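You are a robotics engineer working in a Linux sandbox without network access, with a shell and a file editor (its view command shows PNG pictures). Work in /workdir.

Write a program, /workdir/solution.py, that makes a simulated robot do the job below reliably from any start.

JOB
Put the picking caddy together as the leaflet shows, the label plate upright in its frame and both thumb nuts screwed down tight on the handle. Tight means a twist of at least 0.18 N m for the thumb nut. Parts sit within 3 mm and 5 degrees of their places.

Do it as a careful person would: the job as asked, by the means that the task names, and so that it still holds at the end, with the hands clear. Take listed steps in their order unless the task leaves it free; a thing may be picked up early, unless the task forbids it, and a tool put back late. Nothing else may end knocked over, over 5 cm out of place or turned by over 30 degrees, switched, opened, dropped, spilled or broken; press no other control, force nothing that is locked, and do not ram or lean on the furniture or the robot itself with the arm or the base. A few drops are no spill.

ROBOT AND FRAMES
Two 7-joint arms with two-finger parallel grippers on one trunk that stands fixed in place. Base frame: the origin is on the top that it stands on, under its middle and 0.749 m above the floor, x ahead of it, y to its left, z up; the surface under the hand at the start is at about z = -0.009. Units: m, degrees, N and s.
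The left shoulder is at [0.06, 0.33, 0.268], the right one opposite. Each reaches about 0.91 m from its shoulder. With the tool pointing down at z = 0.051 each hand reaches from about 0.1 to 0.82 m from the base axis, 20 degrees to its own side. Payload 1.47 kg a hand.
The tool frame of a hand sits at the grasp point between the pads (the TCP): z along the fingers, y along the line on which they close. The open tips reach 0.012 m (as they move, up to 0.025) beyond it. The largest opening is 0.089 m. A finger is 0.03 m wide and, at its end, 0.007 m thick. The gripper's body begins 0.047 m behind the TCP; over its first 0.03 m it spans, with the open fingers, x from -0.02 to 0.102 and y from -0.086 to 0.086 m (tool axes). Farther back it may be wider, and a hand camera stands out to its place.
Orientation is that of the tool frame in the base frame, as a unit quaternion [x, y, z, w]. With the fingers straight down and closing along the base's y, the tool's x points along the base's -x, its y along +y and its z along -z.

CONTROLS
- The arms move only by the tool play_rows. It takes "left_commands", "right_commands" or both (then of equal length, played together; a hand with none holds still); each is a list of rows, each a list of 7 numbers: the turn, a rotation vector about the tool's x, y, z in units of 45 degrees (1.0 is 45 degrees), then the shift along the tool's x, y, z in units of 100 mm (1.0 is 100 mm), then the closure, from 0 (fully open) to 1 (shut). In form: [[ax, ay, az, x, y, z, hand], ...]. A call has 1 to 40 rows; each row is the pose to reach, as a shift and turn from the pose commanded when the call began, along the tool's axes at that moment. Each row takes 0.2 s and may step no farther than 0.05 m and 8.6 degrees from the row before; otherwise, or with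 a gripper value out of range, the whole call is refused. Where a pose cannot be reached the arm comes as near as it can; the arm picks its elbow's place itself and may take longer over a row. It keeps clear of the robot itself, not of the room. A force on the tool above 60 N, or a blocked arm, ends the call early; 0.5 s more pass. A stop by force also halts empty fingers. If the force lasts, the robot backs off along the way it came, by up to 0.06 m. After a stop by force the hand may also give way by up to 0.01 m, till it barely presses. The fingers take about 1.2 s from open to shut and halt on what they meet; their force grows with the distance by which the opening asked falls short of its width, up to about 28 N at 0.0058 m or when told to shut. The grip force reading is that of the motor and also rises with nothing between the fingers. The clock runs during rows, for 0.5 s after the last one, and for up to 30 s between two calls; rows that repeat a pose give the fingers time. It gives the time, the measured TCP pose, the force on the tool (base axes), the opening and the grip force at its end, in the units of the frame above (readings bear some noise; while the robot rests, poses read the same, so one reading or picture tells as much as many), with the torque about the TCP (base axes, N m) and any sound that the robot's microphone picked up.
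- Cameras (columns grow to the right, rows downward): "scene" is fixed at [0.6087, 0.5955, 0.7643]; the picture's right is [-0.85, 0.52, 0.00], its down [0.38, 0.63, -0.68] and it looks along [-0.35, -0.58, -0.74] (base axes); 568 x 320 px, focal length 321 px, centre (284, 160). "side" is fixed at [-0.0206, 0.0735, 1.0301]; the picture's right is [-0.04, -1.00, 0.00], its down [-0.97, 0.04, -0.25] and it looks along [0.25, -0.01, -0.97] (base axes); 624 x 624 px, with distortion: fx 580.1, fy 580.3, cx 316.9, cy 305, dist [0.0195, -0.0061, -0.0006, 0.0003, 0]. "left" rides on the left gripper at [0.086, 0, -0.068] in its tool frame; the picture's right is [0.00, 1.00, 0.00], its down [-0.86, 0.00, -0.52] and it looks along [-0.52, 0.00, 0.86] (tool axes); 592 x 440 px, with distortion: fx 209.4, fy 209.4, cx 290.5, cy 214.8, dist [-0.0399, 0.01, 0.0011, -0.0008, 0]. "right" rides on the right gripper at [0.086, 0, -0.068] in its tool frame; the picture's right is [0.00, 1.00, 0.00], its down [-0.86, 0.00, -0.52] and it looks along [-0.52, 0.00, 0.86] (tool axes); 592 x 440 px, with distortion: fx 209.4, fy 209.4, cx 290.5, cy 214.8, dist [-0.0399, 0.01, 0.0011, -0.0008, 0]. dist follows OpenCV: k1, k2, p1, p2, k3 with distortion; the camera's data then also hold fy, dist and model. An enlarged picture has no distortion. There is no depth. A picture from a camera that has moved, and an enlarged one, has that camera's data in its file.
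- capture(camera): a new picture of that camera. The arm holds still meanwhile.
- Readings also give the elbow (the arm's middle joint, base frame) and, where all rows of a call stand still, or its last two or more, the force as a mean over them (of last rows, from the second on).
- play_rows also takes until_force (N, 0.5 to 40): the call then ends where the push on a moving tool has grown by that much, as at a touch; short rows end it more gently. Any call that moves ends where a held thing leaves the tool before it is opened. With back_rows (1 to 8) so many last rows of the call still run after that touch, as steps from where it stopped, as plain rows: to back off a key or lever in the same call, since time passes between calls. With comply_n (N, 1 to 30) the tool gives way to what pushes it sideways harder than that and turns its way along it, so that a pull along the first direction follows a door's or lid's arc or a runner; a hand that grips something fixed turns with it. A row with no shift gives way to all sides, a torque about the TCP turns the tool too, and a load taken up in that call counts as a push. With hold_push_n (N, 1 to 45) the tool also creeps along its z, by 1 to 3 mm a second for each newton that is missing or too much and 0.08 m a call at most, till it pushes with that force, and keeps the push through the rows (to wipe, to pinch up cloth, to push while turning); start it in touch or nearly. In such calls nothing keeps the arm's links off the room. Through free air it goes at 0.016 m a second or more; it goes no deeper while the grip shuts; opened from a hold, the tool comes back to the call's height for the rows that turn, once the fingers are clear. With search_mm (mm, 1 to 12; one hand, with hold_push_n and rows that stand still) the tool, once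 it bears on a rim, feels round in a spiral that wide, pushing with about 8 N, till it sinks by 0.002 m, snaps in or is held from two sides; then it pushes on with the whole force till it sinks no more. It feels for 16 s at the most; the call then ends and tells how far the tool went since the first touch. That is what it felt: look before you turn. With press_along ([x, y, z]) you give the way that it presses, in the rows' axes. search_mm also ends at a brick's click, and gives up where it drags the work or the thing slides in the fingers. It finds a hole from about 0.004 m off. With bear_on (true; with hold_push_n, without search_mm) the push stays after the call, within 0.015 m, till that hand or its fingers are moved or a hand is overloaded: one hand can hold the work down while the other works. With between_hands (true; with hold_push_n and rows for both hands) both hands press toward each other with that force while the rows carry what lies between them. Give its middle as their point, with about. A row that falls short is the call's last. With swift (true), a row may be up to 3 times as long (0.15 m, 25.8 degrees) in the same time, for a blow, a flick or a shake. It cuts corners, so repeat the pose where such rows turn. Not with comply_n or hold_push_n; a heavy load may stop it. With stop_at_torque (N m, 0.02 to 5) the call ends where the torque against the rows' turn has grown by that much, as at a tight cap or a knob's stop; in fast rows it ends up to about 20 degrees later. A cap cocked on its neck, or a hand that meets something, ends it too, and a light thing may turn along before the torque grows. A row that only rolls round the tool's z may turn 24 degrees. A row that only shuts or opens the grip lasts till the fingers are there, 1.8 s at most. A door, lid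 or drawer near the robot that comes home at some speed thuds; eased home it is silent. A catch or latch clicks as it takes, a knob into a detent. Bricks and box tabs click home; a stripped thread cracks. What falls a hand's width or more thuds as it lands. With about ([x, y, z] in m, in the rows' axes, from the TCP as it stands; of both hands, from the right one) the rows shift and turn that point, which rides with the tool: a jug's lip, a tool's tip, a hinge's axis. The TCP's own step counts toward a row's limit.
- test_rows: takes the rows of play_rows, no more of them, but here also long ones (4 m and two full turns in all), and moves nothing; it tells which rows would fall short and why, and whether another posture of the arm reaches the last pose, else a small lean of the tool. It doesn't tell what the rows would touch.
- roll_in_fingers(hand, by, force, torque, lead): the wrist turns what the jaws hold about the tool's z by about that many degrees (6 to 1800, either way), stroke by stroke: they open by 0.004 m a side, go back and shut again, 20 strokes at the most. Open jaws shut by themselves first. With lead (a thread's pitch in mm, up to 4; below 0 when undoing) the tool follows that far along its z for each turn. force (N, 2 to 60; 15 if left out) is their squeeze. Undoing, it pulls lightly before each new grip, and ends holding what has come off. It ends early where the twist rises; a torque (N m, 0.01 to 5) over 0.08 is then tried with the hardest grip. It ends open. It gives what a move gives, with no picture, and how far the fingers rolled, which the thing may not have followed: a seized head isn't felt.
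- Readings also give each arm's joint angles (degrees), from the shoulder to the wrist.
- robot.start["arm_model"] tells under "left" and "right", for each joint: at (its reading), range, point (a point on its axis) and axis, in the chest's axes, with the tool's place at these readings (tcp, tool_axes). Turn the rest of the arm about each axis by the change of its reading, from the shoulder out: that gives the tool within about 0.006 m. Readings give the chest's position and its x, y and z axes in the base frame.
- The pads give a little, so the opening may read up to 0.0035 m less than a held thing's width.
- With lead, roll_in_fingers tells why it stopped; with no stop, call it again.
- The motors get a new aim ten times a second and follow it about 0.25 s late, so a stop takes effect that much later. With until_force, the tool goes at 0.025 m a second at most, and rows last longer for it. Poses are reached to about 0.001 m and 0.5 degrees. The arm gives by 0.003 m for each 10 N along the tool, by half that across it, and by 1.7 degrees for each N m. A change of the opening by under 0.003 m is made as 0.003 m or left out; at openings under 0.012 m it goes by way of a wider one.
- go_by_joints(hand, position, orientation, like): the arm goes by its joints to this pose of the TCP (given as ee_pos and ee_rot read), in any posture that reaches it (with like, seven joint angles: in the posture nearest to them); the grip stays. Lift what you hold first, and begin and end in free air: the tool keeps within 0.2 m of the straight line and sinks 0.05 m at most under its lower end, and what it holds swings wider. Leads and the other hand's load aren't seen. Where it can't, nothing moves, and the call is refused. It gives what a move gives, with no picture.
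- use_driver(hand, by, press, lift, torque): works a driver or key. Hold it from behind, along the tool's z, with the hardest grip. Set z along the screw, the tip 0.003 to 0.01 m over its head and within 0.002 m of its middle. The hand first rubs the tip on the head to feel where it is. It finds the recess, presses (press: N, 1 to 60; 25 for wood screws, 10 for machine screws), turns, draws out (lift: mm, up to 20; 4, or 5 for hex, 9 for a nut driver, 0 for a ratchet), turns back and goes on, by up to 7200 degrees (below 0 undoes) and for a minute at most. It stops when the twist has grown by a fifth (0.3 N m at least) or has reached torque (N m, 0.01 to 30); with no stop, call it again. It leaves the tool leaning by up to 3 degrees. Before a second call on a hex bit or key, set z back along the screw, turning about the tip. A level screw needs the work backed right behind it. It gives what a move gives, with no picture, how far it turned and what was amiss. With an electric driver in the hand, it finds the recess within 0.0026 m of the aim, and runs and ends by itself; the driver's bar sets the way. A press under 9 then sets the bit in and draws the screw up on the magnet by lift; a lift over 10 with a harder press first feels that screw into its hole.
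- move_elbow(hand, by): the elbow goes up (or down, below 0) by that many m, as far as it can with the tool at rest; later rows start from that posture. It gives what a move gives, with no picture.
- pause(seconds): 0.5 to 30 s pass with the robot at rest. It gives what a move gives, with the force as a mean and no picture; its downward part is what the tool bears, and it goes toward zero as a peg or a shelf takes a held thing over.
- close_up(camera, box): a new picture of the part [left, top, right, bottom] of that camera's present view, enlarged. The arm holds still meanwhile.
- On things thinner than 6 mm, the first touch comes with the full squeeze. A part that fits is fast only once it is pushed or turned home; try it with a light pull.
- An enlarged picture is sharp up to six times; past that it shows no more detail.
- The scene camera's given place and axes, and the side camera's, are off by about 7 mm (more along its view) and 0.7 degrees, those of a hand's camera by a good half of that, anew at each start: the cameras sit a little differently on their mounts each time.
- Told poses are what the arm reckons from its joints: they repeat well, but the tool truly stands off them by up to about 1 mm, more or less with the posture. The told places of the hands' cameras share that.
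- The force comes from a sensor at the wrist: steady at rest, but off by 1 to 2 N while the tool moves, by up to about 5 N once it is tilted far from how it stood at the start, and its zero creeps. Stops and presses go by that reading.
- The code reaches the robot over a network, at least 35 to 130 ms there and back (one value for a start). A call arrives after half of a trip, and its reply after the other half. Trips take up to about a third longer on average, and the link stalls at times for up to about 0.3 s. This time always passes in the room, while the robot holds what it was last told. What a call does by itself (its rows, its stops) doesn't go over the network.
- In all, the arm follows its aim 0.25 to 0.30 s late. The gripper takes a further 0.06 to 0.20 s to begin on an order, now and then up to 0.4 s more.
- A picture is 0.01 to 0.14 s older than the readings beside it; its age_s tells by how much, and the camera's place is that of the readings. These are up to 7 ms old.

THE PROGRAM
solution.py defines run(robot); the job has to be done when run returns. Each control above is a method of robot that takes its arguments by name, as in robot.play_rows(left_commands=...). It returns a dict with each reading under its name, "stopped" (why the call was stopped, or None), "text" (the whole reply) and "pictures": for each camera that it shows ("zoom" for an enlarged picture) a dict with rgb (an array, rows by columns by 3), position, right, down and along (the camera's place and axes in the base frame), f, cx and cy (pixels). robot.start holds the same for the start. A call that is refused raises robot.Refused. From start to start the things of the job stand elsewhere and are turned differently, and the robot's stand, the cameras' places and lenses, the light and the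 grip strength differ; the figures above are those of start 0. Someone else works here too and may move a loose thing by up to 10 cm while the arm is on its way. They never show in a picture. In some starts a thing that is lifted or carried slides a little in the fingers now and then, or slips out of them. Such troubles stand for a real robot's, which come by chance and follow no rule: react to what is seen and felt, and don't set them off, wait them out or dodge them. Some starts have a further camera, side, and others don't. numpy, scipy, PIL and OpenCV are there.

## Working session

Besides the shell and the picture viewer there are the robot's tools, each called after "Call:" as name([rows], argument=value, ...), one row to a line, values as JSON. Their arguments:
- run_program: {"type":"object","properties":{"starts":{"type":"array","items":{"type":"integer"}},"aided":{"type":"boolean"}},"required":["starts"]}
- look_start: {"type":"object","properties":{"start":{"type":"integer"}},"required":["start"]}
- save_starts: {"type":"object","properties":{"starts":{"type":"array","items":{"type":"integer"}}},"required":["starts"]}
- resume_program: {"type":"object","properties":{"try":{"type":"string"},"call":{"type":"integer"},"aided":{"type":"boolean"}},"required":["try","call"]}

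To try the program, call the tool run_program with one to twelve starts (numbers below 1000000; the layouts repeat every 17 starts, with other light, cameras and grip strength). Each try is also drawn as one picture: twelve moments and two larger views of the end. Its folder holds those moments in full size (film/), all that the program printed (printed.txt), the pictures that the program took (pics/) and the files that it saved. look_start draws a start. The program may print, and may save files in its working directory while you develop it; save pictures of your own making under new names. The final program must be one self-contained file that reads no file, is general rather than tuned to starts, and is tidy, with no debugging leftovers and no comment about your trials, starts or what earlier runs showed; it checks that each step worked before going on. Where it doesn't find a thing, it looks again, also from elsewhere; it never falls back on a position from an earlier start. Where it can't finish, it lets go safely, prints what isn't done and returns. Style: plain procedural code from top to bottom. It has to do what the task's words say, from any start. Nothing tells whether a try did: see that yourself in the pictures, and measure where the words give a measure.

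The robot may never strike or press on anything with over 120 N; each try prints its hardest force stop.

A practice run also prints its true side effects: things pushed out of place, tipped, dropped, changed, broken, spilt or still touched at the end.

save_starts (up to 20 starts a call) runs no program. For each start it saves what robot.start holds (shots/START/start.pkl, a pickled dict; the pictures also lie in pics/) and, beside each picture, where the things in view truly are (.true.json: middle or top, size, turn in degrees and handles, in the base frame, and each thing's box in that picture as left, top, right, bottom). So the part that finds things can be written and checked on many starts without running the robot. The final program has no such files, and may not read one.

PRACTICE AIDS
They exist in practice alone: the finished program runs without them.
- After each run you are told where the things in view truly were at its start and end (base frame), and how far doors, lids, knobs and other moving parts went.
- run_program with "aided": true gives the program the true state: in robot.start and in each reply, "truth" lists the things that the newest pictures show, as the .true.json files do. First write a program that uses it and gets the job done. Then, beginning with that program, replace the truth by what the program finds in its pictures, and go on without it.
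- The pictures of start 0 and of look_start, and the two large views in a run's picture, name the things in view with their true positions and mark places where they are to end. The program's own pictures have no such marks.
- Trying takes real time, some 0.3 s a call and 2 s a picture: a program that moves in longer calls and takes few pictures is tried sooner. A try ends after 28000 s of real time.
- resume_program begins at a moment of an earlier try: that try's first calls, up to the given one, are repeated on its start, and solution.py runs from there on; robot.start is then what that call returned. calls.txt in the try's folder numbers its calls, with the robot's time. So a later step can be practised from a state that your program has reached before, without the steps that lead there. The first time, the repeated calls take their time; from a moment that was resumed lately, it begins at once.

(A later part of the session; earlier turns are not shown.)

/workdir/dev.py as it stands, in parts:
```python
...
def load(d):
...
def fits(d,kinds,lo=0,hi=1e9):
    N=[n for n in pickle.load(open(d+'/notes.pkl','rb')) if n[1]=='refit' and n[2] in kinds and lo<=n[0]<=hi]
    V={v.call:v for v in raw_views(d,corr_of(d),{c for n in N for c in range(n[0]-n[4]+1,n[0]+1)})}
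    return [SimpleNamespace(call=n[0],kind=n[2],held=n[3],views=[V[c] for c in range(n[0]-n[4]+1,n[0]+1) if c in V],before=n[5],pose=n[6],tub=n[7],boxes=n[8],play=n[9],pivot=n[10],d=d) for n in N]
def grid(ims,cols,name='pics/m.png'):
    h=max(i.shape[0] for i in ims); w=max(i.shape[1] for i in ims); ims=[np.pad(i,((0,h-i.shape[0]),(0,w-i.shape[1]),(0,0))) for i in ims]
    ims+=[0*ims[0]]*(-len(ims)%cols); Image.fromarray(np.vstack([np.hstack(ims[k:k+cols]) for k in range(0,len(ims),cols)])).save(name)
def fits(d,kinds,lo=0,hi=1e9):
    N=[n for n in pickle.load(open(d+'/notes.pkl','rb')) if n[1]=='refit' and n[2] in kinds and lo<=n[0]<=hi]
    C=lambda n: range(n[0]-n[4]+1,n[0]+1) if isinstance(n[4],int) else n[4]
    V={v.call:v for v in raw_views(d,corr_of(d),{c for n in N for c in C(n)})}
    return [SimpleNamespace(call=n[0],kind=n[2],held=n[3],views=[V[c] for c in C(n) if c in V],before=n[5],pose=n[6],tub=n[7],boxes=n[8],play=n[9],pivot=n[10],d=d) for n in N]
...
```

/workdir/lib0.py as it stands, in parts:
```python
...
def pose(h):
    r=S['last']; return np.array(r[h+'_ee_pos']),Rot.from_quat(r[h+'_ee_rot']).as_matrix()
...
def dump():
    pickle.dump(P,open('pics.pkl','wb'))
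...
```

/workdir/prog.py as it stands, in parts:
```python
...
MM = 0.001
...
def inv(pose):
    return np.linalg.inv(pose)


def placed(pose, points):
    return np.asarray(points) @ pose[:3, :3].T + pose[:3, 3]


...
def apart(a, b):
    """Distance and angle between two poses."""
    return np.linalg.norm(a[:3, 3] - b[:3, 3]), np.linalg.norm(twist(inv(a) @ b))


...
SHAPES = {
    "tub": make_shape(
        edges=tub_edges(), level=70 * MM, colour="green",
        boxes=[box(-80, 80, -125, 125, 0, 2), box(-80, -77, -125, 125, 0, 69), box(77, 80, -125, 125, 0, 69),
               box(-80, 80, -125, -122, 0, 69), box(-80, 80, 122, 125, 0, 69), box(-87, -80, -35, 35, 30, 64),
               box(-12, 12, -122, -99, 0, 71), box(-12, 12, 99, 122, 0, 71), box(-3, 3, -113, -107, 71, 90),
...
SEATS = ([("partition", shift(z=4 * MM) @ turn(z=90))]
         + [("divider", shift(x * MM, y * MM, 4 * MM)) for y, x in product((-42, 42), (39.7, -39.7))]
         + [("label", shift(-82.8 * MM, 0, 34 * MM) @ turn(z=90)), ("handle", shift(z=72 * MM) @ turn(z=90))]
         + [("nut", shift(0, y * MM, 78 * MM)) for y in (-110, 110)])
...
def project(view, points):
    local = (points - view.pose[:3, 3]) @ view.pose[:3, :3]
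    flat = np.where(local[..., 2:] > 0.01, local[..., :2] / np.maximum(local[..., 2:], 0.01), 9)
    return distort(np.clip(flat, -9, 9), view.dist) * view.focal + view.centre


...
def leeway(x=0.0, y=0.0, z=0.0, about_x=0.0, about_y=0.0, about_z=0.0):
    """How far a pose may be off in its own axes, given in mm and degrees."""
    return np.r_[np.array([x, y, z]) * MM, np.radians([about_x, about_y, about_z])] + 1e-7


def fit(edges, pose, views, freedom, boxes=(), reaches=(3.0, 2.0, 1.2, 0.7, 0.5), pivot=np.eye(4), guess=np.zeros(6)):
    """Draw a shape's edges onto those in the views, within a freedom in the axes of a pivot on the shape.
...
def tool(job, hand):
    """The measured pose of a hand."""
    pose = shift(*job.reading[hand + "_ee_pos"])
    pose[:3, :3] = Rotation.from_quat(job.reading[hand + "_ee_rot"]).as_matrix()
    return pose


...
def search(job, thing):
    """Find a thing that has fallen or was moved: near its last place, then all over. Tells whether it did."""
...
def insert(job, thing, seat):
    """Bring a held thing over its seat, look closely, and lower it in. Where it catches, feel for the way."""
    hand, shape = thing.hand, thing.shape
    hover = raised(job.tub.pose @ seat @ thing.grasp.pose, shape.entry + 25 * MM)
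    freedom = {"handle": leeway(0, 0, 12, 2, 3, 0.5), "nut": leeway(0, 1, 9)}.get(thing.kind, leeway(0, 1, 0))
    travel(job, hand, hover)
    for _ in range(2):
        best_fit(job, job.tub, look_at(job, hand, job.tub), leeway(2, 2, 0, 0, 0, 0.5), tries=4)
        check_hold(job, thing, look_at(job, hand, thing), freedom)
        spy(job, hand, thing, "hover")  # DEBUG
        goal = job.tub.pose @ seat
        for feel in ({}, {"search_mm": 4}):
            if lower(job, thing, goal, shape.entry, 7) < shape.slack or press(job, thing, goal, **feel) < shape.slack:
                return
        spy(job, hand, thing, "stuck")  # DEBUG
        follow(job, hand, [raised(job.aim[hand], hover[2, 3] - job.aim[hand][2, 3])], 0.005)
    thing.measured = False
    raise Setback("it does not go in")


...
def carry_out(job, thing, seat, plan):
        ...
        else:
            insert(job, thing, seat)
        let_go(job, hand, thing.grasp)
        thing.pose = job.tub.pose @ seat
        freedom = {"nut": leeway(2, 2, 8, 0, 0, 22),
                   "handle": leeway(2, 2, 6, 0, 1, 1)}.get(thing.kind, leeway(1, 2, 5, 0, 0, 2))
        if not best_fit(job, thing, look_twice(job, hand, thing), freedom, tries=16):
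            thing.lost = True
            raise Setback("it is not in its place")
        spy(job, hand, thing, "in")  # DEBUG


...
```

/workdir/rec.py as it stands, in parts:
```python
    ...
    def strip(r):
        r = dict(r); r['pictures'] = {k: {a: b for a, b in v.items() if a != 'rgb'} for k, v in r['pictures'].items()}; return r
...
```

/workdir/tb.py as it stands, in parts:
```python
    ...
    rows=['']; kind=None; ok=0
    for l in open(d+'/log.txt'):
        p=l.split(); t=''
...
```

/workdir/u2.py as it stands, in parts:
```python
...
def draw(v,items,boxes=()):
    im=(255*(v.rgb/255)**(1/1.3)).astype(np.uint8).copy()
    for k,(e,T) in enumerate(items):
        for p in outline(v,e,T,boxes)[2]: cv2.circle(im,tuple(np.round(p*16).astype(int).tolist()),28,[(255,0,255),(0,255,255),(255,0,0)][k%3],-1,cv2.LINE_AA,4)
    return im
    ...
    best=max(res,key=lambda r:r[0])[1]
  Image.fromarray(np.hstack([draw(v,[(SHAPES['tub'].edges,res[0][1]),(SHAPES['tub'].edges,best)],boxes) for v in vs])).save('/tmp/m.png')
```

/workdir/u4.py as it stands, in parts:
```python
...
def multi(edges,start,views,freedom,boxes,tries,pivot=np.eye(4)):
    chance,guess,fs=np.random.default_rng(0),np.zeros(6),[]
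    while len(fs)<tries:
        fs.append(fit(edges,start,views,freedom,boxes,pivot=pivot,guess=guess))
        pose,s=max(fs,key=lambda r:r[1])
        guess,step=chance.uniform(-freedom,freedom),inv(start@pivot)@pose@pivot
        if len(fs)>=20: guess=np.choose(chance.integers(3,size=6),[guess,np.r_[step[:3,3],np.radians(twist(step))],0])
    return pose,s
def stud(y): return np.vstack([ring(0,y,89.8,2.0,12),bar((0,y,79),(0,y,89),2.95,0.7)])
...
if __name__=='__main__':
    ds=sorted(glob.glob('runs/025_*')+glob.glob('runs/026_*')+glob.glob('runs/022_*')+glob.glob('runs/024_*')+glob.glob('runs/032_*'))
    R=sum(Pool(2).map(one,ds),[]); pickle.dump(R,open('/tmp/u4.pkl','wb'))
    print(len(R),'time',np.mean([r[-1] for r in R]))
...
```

```bash
cd /workdir && cat > u5.py <<'E'
from u4 import *
import re, collections
C=collections.Counter(); 
for d in sorted(glob.glob('runs/02[2-8]_*')+glob.glob('runs/032_*')):
    if not os.path.exists(d+'/log.txt'): continue
    kind=None; L=open(d+'/log.txt').readlines()
    for i,l in enumerate(L):
        m=re.search(r' plan (\w+) \w+ (\D+)',l)
        if m: kind=m.group(1)
        if 'refit tub' in l: C[kind,'hover']+=1
        if '  press' in l: C[kind,'press']+=1
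        if '  feel' in l: C[kind,'feel']+=1; print(d[5:],kind,L[i-1].strip()[:60],l.strip()[:60])
        if 'not go in' in l: C[kind,'notin']+=1
        if 'not in its place' in l: C[kind,'notplace']+=1; print(d,l.strip())
print(sorted(C.items()))
R=pickle.load(open('/tmp/u4.pkl','rb')); ims=[]
for r in sorted(R,key=lambda r:r[7])[:24]:
    F=fits(r[0],('tub','nut'),r[1],r[1]+2); f=F[0]; v=F[1].views[0]
    y=110*np.sign(placed(inv(f.pose),v.tool[:3,3])[1])
    B,sb=multi(stud(y),f.pose,f.views+F[1].views,leeway(3,3),f.boxes,12)
    im=draw(v,[(stud(y),B)],3); c=(project(v,placed(B,[0,y*MM,.085]))*3).astype(int)
    im=np.pad(im,((120,120),(120,120),(0,0)))[c[1]:c[1]+240,c[0]:c[0]+240].copy(); cv2.putText(im,'%.2f'%sb,(4,14),0,0.5,(255,255,255),1); ims.append(im)
grid(ims,6,'/tmp/m.png')
E
python3 u5.py
```

```text
022_start25 label [261]   down [ 0.1  0.6 27.5] [-0.4, 0.8, 0.2] [0.0, 0.0, 0. [262]   feel [ 1.7  0.5 -0.5] [0.0, 0.4, 0.8]
022_start25 nut [531]    play  4.9 0.9 [2.8, 3.4, 5.3] 0.0264 [] [531]   feel [-0.2  0.4  5.5] [2.8, 3.4, 5.3]
022_start33 divider [194]   down [ 0.9 -0.7 62.5] [0.2, -0.2, 0.0] [0.0, 0.03, 0 [195]   feel [-1.  -0.2 -1.4] [0.1, 0.1, 0.6]
022_start33 nut [332]   down [-0.4  0.  11.4] [-0.4, -0.4, 1.1] [0.01, 0.03, [333]   feel [-1.6  0.3  6.7] [-1.4, 0.6, 1.9]
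022_start33 nut [387]   down [-0.6 -0.8 13. ] [-0.5, -0.5, 2.1] [0.03, 0.02, [388]   feel [-0.4 -1.6  7.5] [-0.1, 0.1, 2.4]
022_start34 divider [130]   down [ 0.3 -0.4 62. ] [-0.4, -0.1, -0.1] [-0.02, 0.0 [131]   feel [-0.6 -0.6 -1.4] [0.2, -0.2, 0.3]
022_start34 divider [194]   down [ 0.8 -0.8 63.2] [0.0, -0.1, -0.2] [0.02, 0.06, [195]   feel [-0.5 -0.6 -0.7] [0.2, 0.0, 0.4]
022_start34 label [264]    play  35.9 0.4 [1.1, 0.4, 7.5] 0.0027 [] [264]   feel [ 0.7 -0.9 -1.1] [1.1, 0.4, 7.5]
022_start34 nut [393]    play  4.7 0.7 [0.0, 10.1, 5.3] 0.0265 [] [393]   feel [-0.8 -0.3  5.7] [0.0, 10.1, 5.3]
022_start35 divider [130]   down [-0.2 -0.7 62.7] [-0.3, 0.2, -0.4] [-0.02, -0.0 [131]   feel [-1.9  0.4 -0.8] [0.0, -0.1, 0.6]
022_start35 nut [451]   down [ 0.1 -0.3  9.3] [0.5, 0.1, -0.1] [-0.09, 0.11, [452]   feel [-2.1 -0.8  3.9] [0.7, 0.7, 0.3]
022_start35 nut [505]   down [ 0.2 -0.2 11. ] [0.6, 0.4, 0.7] [-0.07, 0.1, 0 [506]   feel [-3.2  0.8  5. ] [1.4, 0.9, 0.9]
022_start36 divider [129]   down [-0.9  0.1 65. ] [0.1, 0.3, -0.4] [-0.04, 0.01, [130]   feel [ 0.7 -0.2  1.1] [-0.5, 0.3, 0.4]
022_start36 divider [263]    play  78.9 0.5 [0.2, 5.2, 0.6] 0.0032 [] [263]   feel [-0.  -1.4 12.4] [0.2, 5.2, 0.6]
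022_start36 nut [411]   down [-0.2 -0.5 11.9] [-0.6, 0.4, 0.5] [-0.01, -0.01 [412]   feel [1.1 2.4 7.5] [-0.4, -0.8, 0.4]
022_start36 nut [465]   down [-0.2 -0.9 12.2] [0.4, 0.3, 0.2] [-0.03, 0.01,  [466]   feel [0.2 2.9 6.1] [0.6, 0.4, 0.4]
022_start37 divider [129]   down [-0.4  1.  62.4] [-0.2, -0.1, -0.2] [-0.01, -0. [130]   feel [ 3.1  0.1 -0.4] [0.2, -0.1, 0.6]
022_start37 label [255]   down [ 0.9  0.6 26.6] [-0.3, 0.2, 0.8] [-0.01, -0.04 [256]   feel [-0.8  0.4 -0.7] [-0.1, -0.4, 1.0]
022_start37 nut [465]   down [-0.1 -0.2 10.2] [-1.0, 0.2, -0.1] [-0.01, -0.0 [466]   feel [-1.3  0.3  5.1] [-1.3, 0.5, 0.6]
022_start38 divider [129]    play  63.4 0.6 [4.1, 6.2, 6.2] 0.0032 [] [129]   feel [ 3.1  0.3 -0.6] [4.1, 6.2, 6.2]
022_start38 divider [229]   down [-0.8 -0.2 62. ] [-0.3, 0.0, -0.1] [-0.01, -0.0 [230]   feel [ 0.9 -0.7 -1.5] [-0.4, 0.1, 1.0]
022_start38 label [297]    play  26.9 1.3 [2.2, 1.0, 12.0] 0.0032 [] [297]   feel [-1.   0.7 -0.1] [2.2, 1.0, 12.0]
022_start38 nut [429]   down [ 0.5 -0.3 10.5] [0.0, -0.1, 0.2] [0.06, 0.01,  [430]   feel [0.  0.  4.9] [-0.2, 0.1, 0.6]
022_start39 divider [130]   down [ 0.5 -0.8 62.5] [-0.1, 0.1, 0.0] [-0.01, -0.01 [131]   feel [-0.5 -0.6 -0.8] [-0.1, 0.6, 1.0]
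022_start39 divider [194]   down [ 1.  -0.4 62.4] [-0.7, 0.1, 0.2] [-0.07, -0.03 [195]   feel [-0.8  0.4 -1.2] [-0.5, 0.0, 0.8]
022_start39 nut [424]   down [ 0.2  0.2 12.4] [-0.8, 0.2, 0.9] [-0.02, -0.09 [425]   feel [-1.2 -2.2  6.2] [-0.4, -0.2, 1.3]
022_start40 divider [202]   down [ 0.6  0.5 64.7] [-0.7, 0.1, 0.9] [-0.01, -0.03 [203]   feel [-0.6  0.5  1.7] [-0.6, 0.0, 0.4]
022_start40 divider [334]   down [ 0.4  0.8 62.1] [-0.6, -0.3, 0.6] [0.0, 0.05,  [335]   feel [-2.1  0.2 -1.3] [-0.8, -0.1, 1.4]
022_start40 label [406]    play  27.5 0.9 [6.0, 2.7, 5.8] 0.0031 [] [406]   feel [-2.   0.8 -1.7] [6.0, 2.7, 5.8]
022_start40 nut [721]   down [ 0.3 -0.1  9.5] [0.3, -0.5, 1.2] [0.03, 0.02,  [722]   feel [ 0.1 -2.7  4.9] [-1.8, -0.2, 1.1]
022_start41 divider [195]    play  63.1 0.8 [0.3, 1.6, 8.9] 0.0027 [] [195]   feel [ 0.2  0.3 -0.4] [0.3, 1.6, 8.9]
022_start41 label [258]   down [-0.2 -0.2 37. ] [0.1, 0.5, -0.4] [-0.08, 0.01, [259]   feel [-1.3 -0.3  9.4] [0.2, 0.3, 0.4]
022_start42 divider [129]   down [ 0.5  0.5 62.7] [0.1, -0.3, 0.7] [0.1, 0.09, 0 [130]   feel [-0.3 -0.1 -1.3] [-0.3, -0.1, 0.8]
022_start42 divider [163]    play  63.9 0.5 [-0.7, 3.0, 11.3] 0.0028 [] [163]   feel [-0.3 -1.9 -1.8] [-0.7, 3.0, 11.3]
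022_start42 divider [194]   down [ 0.3 -0.4 63.3] [-0.1, -0.3, -0.2] [0.08, 0.04 [195]   feel [-0.9 -0.4 -0.7] [-0.3, -0.2, 0.9]
022_start44 label [256]   down [ 0.3 -0.6 26.2] [-0.1, 0.4, -0.2] [-0.05, -0.0 [257]   feel [ 0.7 -0.6 -0.7] [-0.3, 0.4, 0.7]
022_start44 nut [384]    play  5.2 1.0 [0.2, -4.3, 10.0] 0.0265 [] [384]   feel [ 1.6 -2.1  4.8] [0.2, -4.3, 10.0]
024_start12 divider [323]   down [ 0.4  0.3 62.7] [0.1, -0.4, 0.2] [0.05, 0.02,  [324]   feel [-0.3  0.1 -0.3] [-0.4, -0.5, 1.6]
024_start12 divider [401]   down [ 1.2 -0.4 74.1] [1.8, 0.5, 1.3] [0.09, -0.11,  [402]   feel [ 1.7 -1.3 11.5] [0.0, 0.3, 1.0]
024_start12 nut [870]   down [ 0.2 -0.6 11.7] [-0.5, -1.0, 1.3] [0.2, 0.04,  [871]   feel [1.1 1.7 5.9] [-0.1, -0.6, 1.3]
024_start12 nut [990]   down [ 0.6  0.3 12.3] [0.2, -1.1, 0.9] [0.16, 0.02,  [991]   feel [-0.4  2.9  6.5] [-0.3, -1.0, 0.9]
024_start13 handle [772]    play  7.3 1.1 [-0.7, -3.4, 7.2] 0.0167 [] [772]   feel [2.7 0.1 3.2] [-0.7, -3.4, 7.2]
024_start13 nut [889]   down [-0.   0.2  9.6] [0.7, 0.5, 0.9] [-0.04, 0.18,  [890]   feel [-1.1  0.7  5.4] [0.2, 2.1, 2.4]
024_start13 nut [1060]   down [ 0.5  0.3 12.3] [0.3, -2.0, 0.3] [0.3, 0.04,  [1061]   feel [-0.1 -0.3  6.8] [0.5, -2.1, 1.7]
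024_start14 label [813]   down [ 0.3  0.5 37.2] [0.5, 0.4, 0.7] [0.01, 0.09, 0 [814]   feel [-0.6 -1.   1.2] [0.4, 0.7, 1.2]
024_start14 handle [904]   down [ 1.3 -0.4 10.6] [-0.4, -0.5, 2.5] [0.41, 0.11, [905]   feel [-1.5  4.7 -1.9] [0.0, -0.4, 0.8]
024_start15 label [637]   down [ 2.2  1.2 54.1] [0.7, -0.2, 0.0] [0.03, 0.1, - [638]   feel [ 1.1 -0.7  0.2] [0.5, -0.3, 0.7]
024_start4 divider [130]   down [ 0.3  0.5 62.9] [-0.4, 0.2, 0.7] [0.05, 0.04,  [131]   feel [ 1.8  0.2 -0.4] [-0.3, 0.0, 1.3]
024_start4 divider [266]   down [-0.1  0.7 62.6] [-0.5, 0.1, 1.3] [0.03, -0.03, [267]   feel [ 1.9 -0.2 -0.8] [-0.7, 0.1, 2.0]
024_start4 label [538]   down [-0.3 -0.2 31. ] [-0.3, 0.4, 1.7] [0.02, 0.0, - [539]   feel [6.9 0.3 3.4] [-0.3, -0.3, 2.0]
024_start5 divider [133]    play  63.8 0.8 [4.9, 1.2, 7.4] 0.0028 [] [133]   feel [-2.6 -0.6 -1.1] [4.9, 1.2, 7.4]
024_start5 label [1358]   down [ 0.9  0.2 23.8] [0.6, 1.2, 0.3] [-0.14, -0.06 [1359]   feel [-2.2 -2.9 -2.3] [-0.3, 1.8, 0.0]
024_start5 nut [1867]   down [-0.9 -0.4 10.2] [-0.7, 0.2, -1.3] [-0.04, -0. [1868]   feel [-0.9  0.1  5.5] [-0.7, -1.3, 0.1]
024_start6 partition [192]   down [-1.4 -0.4 21.7] [-0.4, 0.1, 1.0] [-0.05, -0.05 [193]   feel [-2.3 -0.7 21.4] [-0.4, 1.0, 1.6]
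024_start6 partition [204]   down [-1.3  0.7 21.7] [-0.1, 0.6, 0.8] [-0.02, 0.02, [205]   feel [-0.3  2.5 21.9] [-0.1, -0.6, -0.1]
024_start6 partition [391]   down [-1.6  0.5 37.3] [0.0, -0.3, -1.1] [0.03, 0.0,  [392]   feel [-5.3  2.9 26.7] [0.5, -1.2, -0.9]
024_start6 partition [403]   down [-2.6 -0.1 31.3] [0.3, -3.7, -0.4] [-0.05, 0.05 [404]   feel [-8.   0.6 22.4] [0.0, 0.1, 1.7]
024_start7 divider [247]   down [-1.1  0.7 63.5] [-0.2, 0.4, 0.0] [-0.05, -0.05 [248]   feel [ 0.9 -0.2 -0.3] [-0.5, 0.0, 1.3]
024_start7 label [688]   down [ 0.5  0.5 28.6] [0.2, 0.4, 0.5] [-0.02, 0.01,  [689]   feel [-0.4  0.   0.2] [-0.4, 0.9, 0.7]
025_start45 divider [186]   down [ 0.   0.4 61.9] [-0.9, 0.1, 0.4] [0.05, 0.02,  [187]   feel [ 0.5 -0.6 -1.4] [-0.2, -0.2, 0.8]
025_start45 nut [316]   down [ 0.8 -0.1 11. ] [0.0, 0.1, 0.5] [0.0, 0.08, 0. [317]   feel [-1.5 -0.4  6.8] [2.4, -1.1, 0.5]
025_start45 nut [408]   down [-0.8 -0.4 12.4] [-0.2, -0.1, 0.5] [0.03, 0.02, [409]   feel [ 0.7 -0.1  6.8] [0.2, 0.5, 0.8]
025_start46 divider [125]    play  63.0 0.9 [-1.2, 5.0, 7.5] 0.0029 [] [125]   feel [-0.9 -1.7 -0.7] [-1.2, 5.0, 7.5]
025_start46 divider [274]   down [ 0.2  0.5 64.8] [-0.3, 0.9, 0.2] [-0.14, 0.08, [275]   feel [-1.8 -0.2 10. ] [-0.5, 1.0, 1.0]
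025_start46 label [382]    play  27.6 0.7 [6.8, 4.7, 3.9] 0.0031 [] [382]   feel [-2.   1.9 -1. ] [6.8, 4.7, 3.9]
025_start46 nut [521]    play  4.3 0.2 [1.5, 0.3, 1.4] 0.0264 [] [521]   feel [-0.8 -1.3  6.5] [1.5, 0.3, 1.4]
025_start47 divider [187]   down [ 0.8  0.6 63.4] [0.1, 0.3, -0.2] [-0.02, 0.09, [188]   feel [-0.3  0.9 -0.6] [0.4, 0.5, 0.1]
025_start47 label [246]   down [-0.7 -0.2 30.4] [0.3, 0.6, -0.1] [-0.03, 0.05, [247]   feel [1.6 0.3 1.8] [0.1, 0.4, 0.2]
025_start47 nut [364]   down [-0.3  0.  10.1] [0.2, -0.3, -0.3] [-0.04, 0.09 [365]   feel [-0.5 -2.   5.2] [2.2, 0.6, -0.6]
025_start47 nut [559]    play  5.7 0.3 [-0.3, -1.1, 10.4] 0.0265 [] [559]   feel [0.3 0.3 3.8] [-0.3, -1.1, 10.4]
025_start48 divider [125]    play  62.9 1.2 [11.4, 7.9, 4.0] 0.0033 [] [125]   feel [-2.2 -1.1 -0.9] [11.4, 7.9, 4.0]
025_start48 nut [310]   down [ 0.3 -0.5  9.8] [0.3, 0.0, -0.5] [-0.01, 0.06, [311]   feel [1.2 0.6 5.1] [0.0, -0.1, 0.5]
025_start49 divider [125]   down [ 0.8  0.4 63.4] [-0.4, 0.5, -0.2] [-0.05, 0.04 [126]   feel [ 0.5 -0.2  0.5] [0.3, 0.3, -0.1]
025_start49 divider [184]   down [ 0.3 -0.7 62.7] [-0.5, 0.3, -0.2] [-0.02, 0.07 [185]   feel [-0.2 -0.5 -0.1] [0.1, 0.0, 0.4]
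025_start49 nut [389]   down [ 0.6  0.8 12.5] [-0.5, 0.0, 0.0] [-0.02, -0.04 [390]   feel [-1.3  1.   6.3] [-0.3, 0.3, -0.3]
025_start50 divider [124]   down [ 0.1  0.5 63.1] [-0.1, 0.1, -0.1] [-0.01, -0.0 [125]   feel [-1.8  0.1 -0.5] [-0.2, -0.3, 0.6]
025_start50 divider [188]    play  62.8 1.3 [1.0, 12.5, 7.8] 0.0027 [] [188]   feel [-2.  -1.1  0.1] [1.0, 12.5, 7.8]
025_start50 nut [318]    play  4.6 0.8 [9.9, 3.7, 3.4] 0.0265 [] [318]   feel [-1.5  1.5  7.2] [9.9, 3.7, 3.4]
025_start50 nut [409]   down [ 0.6 -0.  12.6] [0.3, -0.5, -0.4] [0.09, 0.09, [410]   feel [1.6 1.  7.2] [0.6, 0.3, -0.4]
025_start51 divider [125]   down [ 0.1  0.5 63.4] [-0.2, -0.2, 0.1] [0.03, -0.04 [126]   feel [-0.5 -0.1 -0.4] [-0.2, 0.0, 0.8]
025_start51 nut [318]   down [0.4 0.1 9.8] [-0.6, 0.5, 0.2] [-0.03, -0.04, 0 [319]   feel [0.4 0.7 5.4] [-0.3, -0.9, 0.0]
025_start52 nut [417]   down [-0.2 -0.2  9.9] [-0.6, -0.1, 0.8] [-0.02, -0.0 [418]   feel [-0.2 -0.5  5.1] [-2.3, -1.1, 1.8]
025_start52 nut [513]   down [ 0.3  0.4 10.4] [-0.2, -0.2, -0.5] [0.04, -0.0 [514]   feel [ 1.  -0.9  6.4] [0.1, 1.2, -0.2]
025_start53 divider [186]   down [-0.7 -0.1 65.7] [-0.2, -0.3, -0.2] [0.04, 0.08 [187]   feel [-0.1 -1.6  2.6] [0.0, -0.2, 0.4]
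025_start53 handle [281]   down [ 0.   0.7 18.7] [-0.1, 0.5, 0.5] [-0.14, 0.1,  [282]   feel [-0.1  0.3 12.1] [0.3, 0.1, -0.3]
025_start53 nut [323]   down [ 0.7 -0.1 12.8] [-0.3, -0.2, -0.3] [0.04, 0.05 [324]   feel [-1.4 -2.2  8.2] [1.4, -0.4, 0.0]
025_start53 nut [394]   down [ 0.5 -1.3 13.9] [0.4, 0.5, -0.5] [-0.07, 0.04, [395]   feel [1.2 0.6 7.8] [-0.5, 0.1, 0.3]
025_start54 divider [186]    play  62.9 0.5 [-1.0, 1.4, 10.1] 0.0028 [] [186]   feel [ 1.  -0.3 -1.1] [-1.0, 1.4, 10.1]
025_start54 label [245]   down [-0.4  0.1 26.8] [0.3, 0.2, 0.5] [0.01, 0.08, 0 [246]   feel [-1.3  0.4 -0.7] [0.2, 0.0, 0.7]
025_start54 nut [472]   down [ 0.3 -0.5  9.9] [0.3, -0.1, 0.5] [0.01, 0.02,  [473]   feel [-1.7  1.7  5.3] [-0.3, -4.1, 1.5]
025_start55 divider [125]   down [-0.5  0.2 63.1] [-0.2, 0.2, 0.1] [0.06, 0.13,  [126]   feel [ 0.7  1.4 -0.6] [0.4, -0.1, 0.5]
025_start55 divider [256]   down [ 0.1 -0.4 65.6] [-0.3, 0.2, 0.9] [-0.04, -0.05 [257]   feel [ 5.3 -1.2  9.2] [0.9, 0.0, 1.4]
025_start55 label [323]    play  26.9 2.0 [8.9, 9.7, 5.5] 0.0031 [] [323]   feel [-2.8  0.1  0.7] [8.9, 9.7, 5.5]
025_start55 nut [463]   down [ 0.4 -0.7  9.5] [0.5, 0.0, -0.8] [0.02, 0.06,  [464]   feel [-0.6 -0.7  3.4] [-0.1, 0.5, 0.0]
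025_start56 divider [126]   down [ 0.1 -0.3 61.6] [-1.0, 0.4, -0.2] [-0.02, 0.04 [127]   feel [ 0.2  0.8 -1.3] [-0.5, 0.4, 1.7]
025_start56 divider [185]   down [ 0.1 -0.6 62.6] [-0.4, 0.0, 0.5] [0.02, -0.01, [186]   feel [-0.6 -0.3 -0.9] [-0.1, 0.1, 0.8]
025_start56 nut [341]   down [-0.3 -0.6  9.8] [-0.7, 0.2, 1.1] [0.05, -0.07, [342]   feel [-1.6 -0.2  5.4] [-0.2, -0.4, 1.1]
026_start57 divider [126]    play  38.3 0.6 [0.0, -0.3, 0.3] 0.0026 [] [126]   feel [-1.4  0.9  3.4] [0.0, -0.3, 0.3]
026_start57 divider [158]    play  57.0 0.4 [-2.7, 2.2, 1.9] 0.0026 [] [158]   feel [-1.1 -1.4 -1.7] [-2.7, 2.2, 1.9]
026_start58 nut [534]   press [ 0.6  1.1 11.1] [-3.2, 5.0, 9.5] [535]   feel [-0.4  2.2  6. ] [-0.1, 0.1, 0.8]
026_start59 label [256]   press [-1.3 -0.9 35.8] [0.5, 0.8, 6.9] [257]   feel [ 0.3  2.1 -0.2] [-0.2, 0.4, 1.5]
026_start59 handle [295]   press [-0.2  1.2 21.3] [-1.6, 0.1, 7.6] [296]   feel [-4.5 -0.5  3.3] [-0.4, -0.3, 0.1]
026_start61 divider [188]   press [ 0.3 -1.1 61.8] [-4.0, 0.6, 7.7] [189]   feel [-3.2 -2.4 -1.4] [0.0, 0.3, 0.2]
026_start62 divider [126]   press [ 0.1 -1.1 63.6] [-5.4, -1.7, 8.8] [127]   feel [ 2.2 -1.5  0.2] [0.0, 0.0, 1.4]
026_start62 label [252]   press [ 0.5 -0.4 26.3] [-1.2, -4.1, 7.7] [253]   feel [-0.7 -0.6 -0.6] [-0.1, -0.3, 1.4]
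026_start63 divider [126]    play  45.1 0.4 [8.6, 3.5, 3.6] 0.0028 [] [126]   feel [-3.7 -0.5 -1.2] [8.6, 3.5, 3.6]
026_start64 nut [435]   press [ 0.6  0.7 11.8] [-4.5, 3.7, 7.7] [436]   feel [0.6 2.1 6.3] [-1.1, -0.4, 1.2]
026_start65 nut [428]   press [-0.8  2.3 12.8] [0.0, -1.0, 7.7] [429]   feel [-2.1 -0.7  6.7] [0.6, 0.2, 0.4]
026_start67 divider [126]   press [-0.1  0.9 63.5] [-4.0, -2.2, 8.5] [127]   feel [-3.3  2.   1. ] [-0.4, 0.0, 1.5]
026_start68 divider [128]    play  33.6 0.9 [-1.0, -0.1, 8.2] 0.0032 [] [128]   feel [-0.2 -2.  -0.5] [-1.0, -0.1, 8.2]
027_start14 divider [411]    play  3.1 1.1 [-0.2, 2.9, 8.6] 0.0028 [] [411]   feel [ 0.6  1.1 21.6] [-0.2, 2.9, 8.6]
027_start14 divider [424]    play  3.3 0.8 [0.5, 0.6, 7.7] 0.0028 [] [424]   feel [ 2.3  0.3 22.3] [0.5, 0.6, 7.7]
027_start14 divider [452]   down [-0.8  0.5 22.9] [0.3, -1.2, 1.9] [0.02, 0.07,  [453]   feel [-0.7  0.9  3.5] [0.8, -0.4, 0.7]
027_start14 label [567]   down [-0.1 -0.6 28.2] [-0.4, 0.6, 0.6] [-0.03, -0.01 [568]   feel [ 1.6 -1.1  0. ] [-0.2, 0.5, 0.3]
027_start16 divider [201]   down [ 0.4  0.9 22.4] [-0.5, 1.0, 1.7] [0.01, 0.02,  [202]   feel [-2.3 -0.8 -0.3] [0.2, 0.4, 1.2]
027_start2 divider [412]   down [-1.4  0.1 73.9] [-1.4, 0.4, 1.7] [-0.05, 0.01, [413]   feel [0.5 1.  9.3] [-0.3, 0.7, 0.4]
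027_start2 handle [828]    play  2.1 2.2 [2.2, -2.4, 2.8] 0.0164 [] [828]   feel [ 0.2 -0.8  5.8] [2.2, -2.4, 2.8]
027_start6 divider [342]   down [ 0.2 -0.7 21.9] [-0.6, 0.8, 1.4] [0.06, -0.03, [343]   feel [ 0.7  1.3 -0. ] [-0.4, -0.3, 0.9]
027_start6 handle [634]   down [-0.3  1.6 19.4] [0.7, -0.4, 0.1] [0.09, 0.1, - [635]   feel [0.9 0.2 1.4] [0.6, -0.3, 0.2]
028_start11 handle [660]   down [-1.1  1.   5.1] [0.0, 0.2, 0.2] [0.08, 0.0, 0. [661]   feel [-0.4 -0.8  4.2] [0.2, -0.1, 0.9]
028_start13 divider [238]    play  2.9 1.5 [8.3, 3.2, 4.8] 0.0032 [] [238]   feel [-0.1  1.  22.7] [8.3, 3.2, 4.8]
028_start13 divider [247]   down [ 0.8 -0.1 22.5] [0.5, 1.4, 1.3] [0.04, -0.27,  [248]   feel [ 2.   0.2 22.4] [-0.2, 0.9, 1.2]
028_start14 label [959]    play  27.5 1.1 [0.1, -1.6, 8.1] 0.0028 [] [959]   feel [-0.9  0.7  5.5] [0.1, -1.6, 8.1]
028_start14 nut [1274]   down [ 0.2 -0.9 11.8] [-0.2, 0.5, 0.7] [0.06, 0.11, [1275]   feel [1.4 1.6 6.6] [0.8, -2.2, -0.9]
028_start15 divider [423]   down [ 0.5 -1.2 65.3] [-0.1, 0.6, -0.3] [-0.12, -0.0 [424]   feel [-1.8 -1.1  1.5] [-0.2, 0.5, 0.5]
028_start3 handle [447]   down [ 0.3  0.4 19.6] [0.2, 0.1, 0.7] [-0.08, 0.01,  [448]   feel [-2.2  0.4  1.4] [-0.1, -0.1, 1.6]
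028_start4 divider [173]   down [ 0.3 -0.9 63.4] [-1.3, -0.3, 1.7] [0.03, 0.02, [174]   feel [-0.2  0.5 -0.8] [-0.5, -0.1, 1.0]
028_start7 divider [246]   down [ 0.2 -0.8 21.7] [-1.3, -1.8, 1.9] [0.02, -0.1, [247]   feel [ 2.8 -0.2  0.1] [0.2, -0.4, 0.9]
028_start9 nut [1129]   down [ 1.4 -1.1 11.9] [0.2, 0.6, 0.9] [-0.06, 0.03, [1130]   feel [-0.9  2.4  5.6] [-0.3, 0.0, 1.2]
032_start0 divider [278]   down [ 0.8 -1.3 21.2] [0.3, 0.9, 0.0] [-0.12, 0.04,  [279]   feel [-0.9 -1.8 20.6] [1.0, 0.6, 0.1]
032_start0 divider [291]   down [-0.2 -0.8 19.8] [0.3, 0.5, -0.1] [-0.07, 0.14, [292]   feel [ 1.4  1.5 14.5] [0.7, 0.7, 0.1]
032_start10 divider [378]   down [-0.3 -0.4 21.8] [-0.4, 0.4, 0.3] [0.02, -0.11, [379]   feel [ 0.8 -1.  -0.3] [0.3, -0.3, 1.1]
032_start16 divider [276]   down [-0.1  0.  22.4] [-0.8, -0.9, 3.1] [-0.07, 0.1, [277]   feel [ 1.1 -1.9 -0.1] [0.3, 0.1, 0.1]
032_start16 label [775]   down [ 0.3 -0.9 27.1] [-0.2, -1.4, 2.0] [-0.08, 0.02 [776]   feel [-0.  -0.6 -0.1] [-0.2, 0.1, 0.7]
032_start2 label [879]   down [-0.9 -0.2 30. ] [0.2, -0.8, -1.4] [-0.22, -0.0 [880]   feel [-0.8 -0.3  5.5] [0.3, 0.3, 1.0]
032_start2 handle [1141]   down [-0.6 -1.2 18.8] [0.0, 0.6, 0.6] [-0.07, -0.03 [1142]   feel [ 0.9 -0.3  0.9] [-0.1, 0.4, 0.8]
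032_start5 handle [556]    play  18.8 0.7 [0.1, 1.1, 6.8] 0.0156 [] [556]   feel [ 1.9  0.6 -0.7] [0.1, 1.1, 6.8]
032_start6 handle [833]   down [0.2 0.3 9.5] [1.2, 0.2, 2.7] [-0.08, 0.11, -0. [834]   feel [ 3.6  3.1 -5.5] [0.6, -0.3, 1.2]
[(('divider', 'feel'), 61), (('divider', 'hover'), 272), (('divider', 'notin'), 2), (('divider', 'press'), 43), (('handle', 'feel'), 11), (('handle', 'hover'), 70), (('handle', 'press'), 10), (('label', 'feel'), 22), (('label', 'hover'), 69), (('label', 'press'), 11), (('nut', 'feel'), 40), (('nut', 'hover'), 127), (('nut', 'press'), 34), (('partition', 'feel'), 4), (('partition', 'hover'), 71), (('partition', 'notin'), 2), (('partition', 'press'), 1)]
```

View /tmp/m.png

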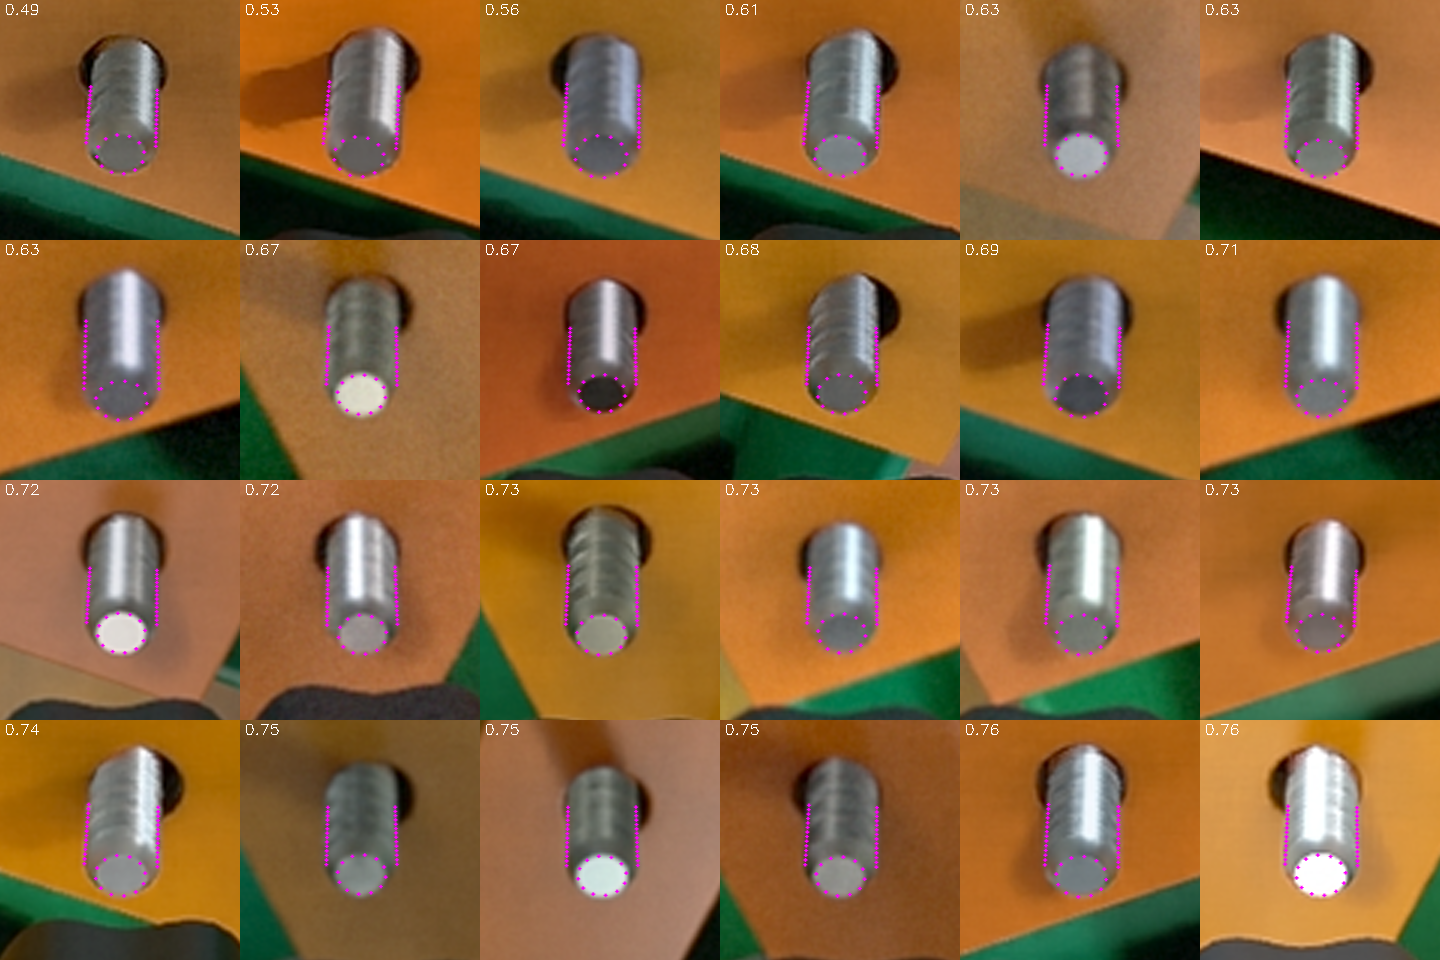

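```bash
cd /workdir && cat > u6.py <<'E'
from u4 import *
BOTH=np.vstack([SHAPES['tub'].edges,stud(110)[12:],stud(-110)[12:]])
def one(d):
    try: F=fits(d,('tub','partition','divider','label','handle'))
    except Exception as e: return []
    out=[]
    for k,f in enumerate(F):
        if f.kind=='tub' and k+2<len(F) and F[k+1].held and F[k+1].call-f.call<6 and not F[k+2].held and F[k+2].kind==F[k+1].kind:
            g=F[k+2]
            seat=min((s for kind,s in SEATS if kind==g.kind),key=lambda s:apart(f.pose@s,g.pose)[0])
            if apart(f.pose@seat,g.pose)[0]>0.007: continue
            s0=fit(SHAPES['tub'].edges,f.pose,f.views,leeway(),f.boxes,(0.5,))[1]
            A,sa=multi(SHAPES['tub'].edges,f.before,f.views,leeway(3,3,0,0,0,0.7),f.boxes,30)
            C,sc=multi(BOTH,f.before,f.views,leeway(3,3,0,0,0,0.7),f.boxes,30)
            D,sd=multi(BOTH,f.before,f.views,leeway(3,3,1,0,0,0.7),f.boxes,30)
            err=lambda P:placed(inv(P@seat),g.pose[:3,3])*1e3
            out.append((d,f.call,g.kind,[err(P) for P in (f.pose,A,C,D)],[s0,sa,sc,sd],[f.pose,A,C,D]))
    return out
if __name__=='__main__':
    ds=sorted(glob.glob('runs/025_*')+glob.glob('runs/026_*'))
    R=sum(Pool(2).map(one,ds),[]); pickle.dump(R,open('/tmp/u6.pkl','wb'))
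    for kind in ('partition','divider','label','handle'):
        Q=[r for r in R if r[2]==kind]
        for k,n in enumerate(('rec','30','both','both+z')):
            print(kind,len(Q),n,'across',np.percentile([abs(r[3][k][1]) for r in Q],[50,90,100]).round(2),'along',np.percentile([abs(r[3][k][0]) for r in Q],[50,90,100]).round(2),'z',np.percentile([abs(r[3][k][2]) for r in Q],[50,90,100]).round(2),'support',np.percentile([r[4][k] for r in Q],[0,10,50]).round(2))
E
timeout 560 python3 u6.py
```

```text
partition 24 rec across [0.24 0.79 0.89] along [1.25 1.47 1.66] z [0.49 1.02 1.79] support [0.45 0.49 0.68]
partition 24 30 across [0.3  0.86 1.52] along [1.25 1.58 3.19] z [0.49 1.02 1.79] support [0.44 0.5  0.69]
partition 24 both across [0.28 0.92 1.52] along [1.25 1.58 3.19] z [0.49 1.02 1.79] support [0.44 0.5  0.69]
partition 24 both+z across [0.35 1.02 1.34] along [1.28 1.52 1.69] z [0.42 0.72 1.09] support [0.66 0.75 0.8 ]
divider 95 rec across [0.39 1.07 1.83] along [0.56 2.12 3.11] z [0.51 1.12 1.81] support [0.37 0.42 0.58]
divider 95 30 across [0.4  1.13 1.87] along [0.58 2.12 3.09] z [0.51 1.12 1.81] support [0.39 0.44 0.59]
divider 95 both across [0.44 1.18 1.89] along [0.58 2.12 3.09] z [0.51 1.12 1.81] support [0.41 0.48 0.6 ]
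divider 95 both+z across [0.35 1.01 1.9 ] along [0.64 2.12 3.18] z [0.37 0.94 1.65] support [0.6  0.65 0.76]
label 23 rec across [0.44 1.18 1.78] along [0.61 1.45 2.17] z [0.8  1.8  2.04] support [0.32 0.44 0.57]
label 23 30 across [0.77 1.33 2.57] along [0.59 1.54 2.24] z [0.8  1.8  2.04] support [0.42 0.46 0.58]
label 23 both across [0.62 1.15 1.71] along [0.92 1.74 2.17] z [0.8  1.8  2.04] support [0.47 0.5  0.59]
label 23 both+z across [0.52 1.18 1.41] along [0.41 1.16 1.79] z [0.53 1.26 2.03] support [0.67 0.72 0.77]
handle 24 rec across [0.53 1.09 1.63] along [0.62 1.2  1.52] z [0.41 1.59 1.83] support [0.39 0.46 0.64]
handle 24 30 across [0.53 1.79 3.03] along [0.64 1.23 3.  ] z [0.41 1.59 1.83] support [0.45 0.54 0.65]
handle 24 both across [0.53 1.79 3.03] along [0.64 1.23 3.  ] z [0.41 1.59 1.83] support [0.45 0.54 0.65]
handle 24 both+z across [0.56 1.26 2.58] along [0.71 1.98 3.21] z [1.92 3.01 3.44] support [0.62 0.73 0.8 ]
```

```bash
cd /workdir && cat > u7.py <<'E'
from u4 import *
from u6 import BOTH
R=pickle.load(open('/tmp/u6.pkl','rb'))
for d in sorted({r[0] for r in R}):
    Q=[r for r in R if r[0]==d]; ref=Q[1][5][3]
    print(d[9:],' | '.join('%s %s'%(r[2][0],' '.join('%4.1f'%v for v in [*(inv(ref)@r[5][3])[:2,3]*1e3,(r[5][3]-r[5][0])[2,3]*1e3])) for r in Q))
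ims=[]
for r in sorted([r for r in R if r[2]=='handle'],key=lambda r:-abs((r[5][3]-r[5][0])[2,3]))[:3]:
    f=fits(r[0],('tub',),r[1],r[1])[0]
    ims+=([draw(v,[(BOTH,r[5][0]),(BOTH,r[5][3])],1,f.boxes) for v in f.views]*3)[:3]
grid(ims,3,'/tmp/m.png')
E
python3 u7.py
```

```text
start45 p  0.3 -0.1  0.6 | d  0.0 -0.0  0.6 | d  0.0  1.0 -0.5 | d -0.2  0.6 -0.6 | d  0.7  1.2 -0.5 | l  1.1  0.5  0.5 | h  0.6  0.9 -0.3
start46 p -0.7 -0.4  0.4 | d  0.0  0.0  0.1 | d -0.0 -1.0  0.5 | d  0.1 -0.5  0.3 | d  0.5 -0.6  1.0 | l -0.6 -0.9  0.5 | h -2.9 -0.7 -1.9
start47 p  0.5  0.0  0.0 | d  0.0  0.0 -0.5 | d  0.5 -0.1 -0.6 | d  0.4 -0.1 -0.4 | d  1.0  0.4 -0.5 | l  1.1  0.0 -0.5 | h  1.5  0.2  0.0
start48 p  0.1  2.7 -0.2 | d  0.0 -0.0 -0.0 | d -0.0 -0.1 -0.3 | d -0.2 -0.0  0.3 | l  0.1 -0.1 -0.0 | h  0.4  2.2 -2.7
start49 p  0.0 -0.3  0.1 | d  0.0 -0.0  0.1 | d  1.0 -0.3  0.4 | d  0.9 -0.1  0.4 | d  0.7 -0.0  0.2 | l  1.4  0.1  0.0 | h  1.3 -0.1 -1.1
start50 p -0.5 -0.3  0.9 | d -0.0  0.0  0.5 | d -0.9  0.0  0.2 | d -0.9 -0.1  0.3 | d -1.1 -1.0  0.2 | l -0.7 -0.9 -0.0 | h -0.1 -1.0  0.1
start51 p -0.0  0.9 -0.1 | d  0.0  0.0 -0.2 | d  0.3  0.5 -0.0 | d  0.2  0.3 -0.1 | d  0.4  0.2  0.0 | l  0.3 -0.3  0.3 | h  1.4 -0.4 -1.7
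start52 p  0.2  0.3 -0.1 | d  0.0  0.0 -0.1 | d  0.3 -0.0 -0.1 | d  0.2 -0.5 -0.0 | d  0.5 -0.2  0.1 | l  0.4 -0.3 -0.1 | h  0.4 -0.6 -0.3
start53 p -0.8 -0.1  1.6 | d -0.0  0.0  1.7 | d -0.0 -0.2  2.0 | d -0.3 -0.5  1.6 | d  0.1 -0.6  1.8 | l  0.1 -1.3  2.2 | h -0.7  0.2 -0.6
start54 p  0.6 -0.3  0.0 | d  0.0 -0.0 -0.4 | d  0.7 -0.4 -0.3 | d  0.5 -0.9 -0.1 | d  0.1 -1.2 -0.2 | l  0.5 -1.2 -0.9 | h -0.3 -1.8 -2.7
start55 p -0.5 -0.3  0.3 | d  0.0  0.0 -0.3 | d  0.4 -0.2 -0.2 | d  0.2 -1.0  0.2 | d -1.4  0.6 -0.5 | h -0.9 -1.9  0.0
start56 p -0.1  0.4 -0.3 | d  0.0  0.0 -0.8 | d  0.5 -0.4 -0.4 | d  0.8 -0.1 -0.2 | d  0.6 -0.4  0.1 | l  0.9 -0.9 -0.8 | h  1.2 -1.3 -1.1
start57 p -0.4 -0.2 -1.0 | d  0.0  0.0 -1.3 | d  0.2 -0.5 -1.0 | d -0.5 -0.6 -0.9 | d  0.6  0.6  0.6 | l  1.2 -1.4 -1.2 | h  1.6 -2.0 -3.8
start58 p  0.2 -1.0  0.1 | d  0.0 -0.0  0.2 | d -0.1 -0.3  0.3 | d -0.1 -0.3 -0.3 | d  0.8 -0.2  0.0 | l  1.3 -0.1  0.1 | h  2.4 -3.7 -2.0
start59 p -0.5  0.3  0.2 | d  0.0  0.0  1.2 | d  0.8  0.7  1.4 | d  0.4 -0.4  1.6 | d  0.2 -0.1  1.6 | l  0.8 -0.3  1.0 | h  0.3  0.6 -2.2
start60 p  0.2 -0.5 -0.7 | d  0.0 -0.0 -0.4 | d  1.1 -0.3 -0.2 | d  1.0 -0.1 -0.5 | d  1.6 -0.1 -0.5 | l  2.1  0.1 -0.6 | h  1.5 -0.2 -1.6
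start61 p -0.5  0.1  0.3 | d  0.0 -0.0  0.3 | d  0.7  0.8  0.4 | d  0.5 -0.4 -0.4 | d -0.7 -2.3 -0.5 | l -0.4 -2.1 -0.5 | h -0.7 -1.0  0.2
start62 p  0.6 -0.1  0.1 | d -0.0  0.0 -0.4 | d  0.1  2.0  0.5 | d  0.1  1.8  0.2 | d  0.1  1.8  0.4 | l  0.7  0.5  0.7 | h  0.3  0.3  0.5
start63 p -0.7 -0.0 -0.6 | d  0.0  0.0 -0.5 | d -1.1  0.7 -0.5 | d -0.4  0.7 -0.6 | d  0.9  0.5 -0.5 | l  0.9  0.0 -0.4 | h  1.1  0.1 -2.9
start64 p  0.6 -0.3 -1.6 | d  0.0  0.0  0.0 | d  0.2  0.5  0.2 | d  0.0 -0.0  0.1 | d  0.4  0.1  0.1 | l  0.5 -0.5  0.2 | h  1.1 -1.9 -3.1
start65 p -1.0  0.4  0.8 | d  0.0  0.0  0.9 | d -0.5 -0.4 -0.3 | d -0.6 -0.4 -0.2 | d -0.5 -0.8  0.1 | l -0.9 -0.5 -0.1 | h  0.9 -0.1 -1.6
start66 p -0.2 -0.3  0.6 | d  0.0  0.0 -0.1 | d  0.3  0.4  0.1 | d  0.3  0.6 -0.3 | d  0.1  1.0 -0.5 | l  0.8  0.6  0.6 | h  0.5  0.1  0.6
start67 p -0.6  0.2  1.4 | d -0.0  0.0  1.1 | d -0.8  0.6  0.5 | d -0.7  0.8 -0.0 | d -0.4  0.7  0.1 | l  0.2  0.8  1.0 | h  0.4  0.2 -1.0
start68 p -0.1 -0.3 -0.1 | d  0.0  0.0 -0.4 | d  0.3 -0.8 -0.6 | d -0.1 -0.8 -0.6 | d  1.0 -0.1 -0.8 | l  0.6 -0.2  0.8 | h  1.4 -0.4 -2.6
```

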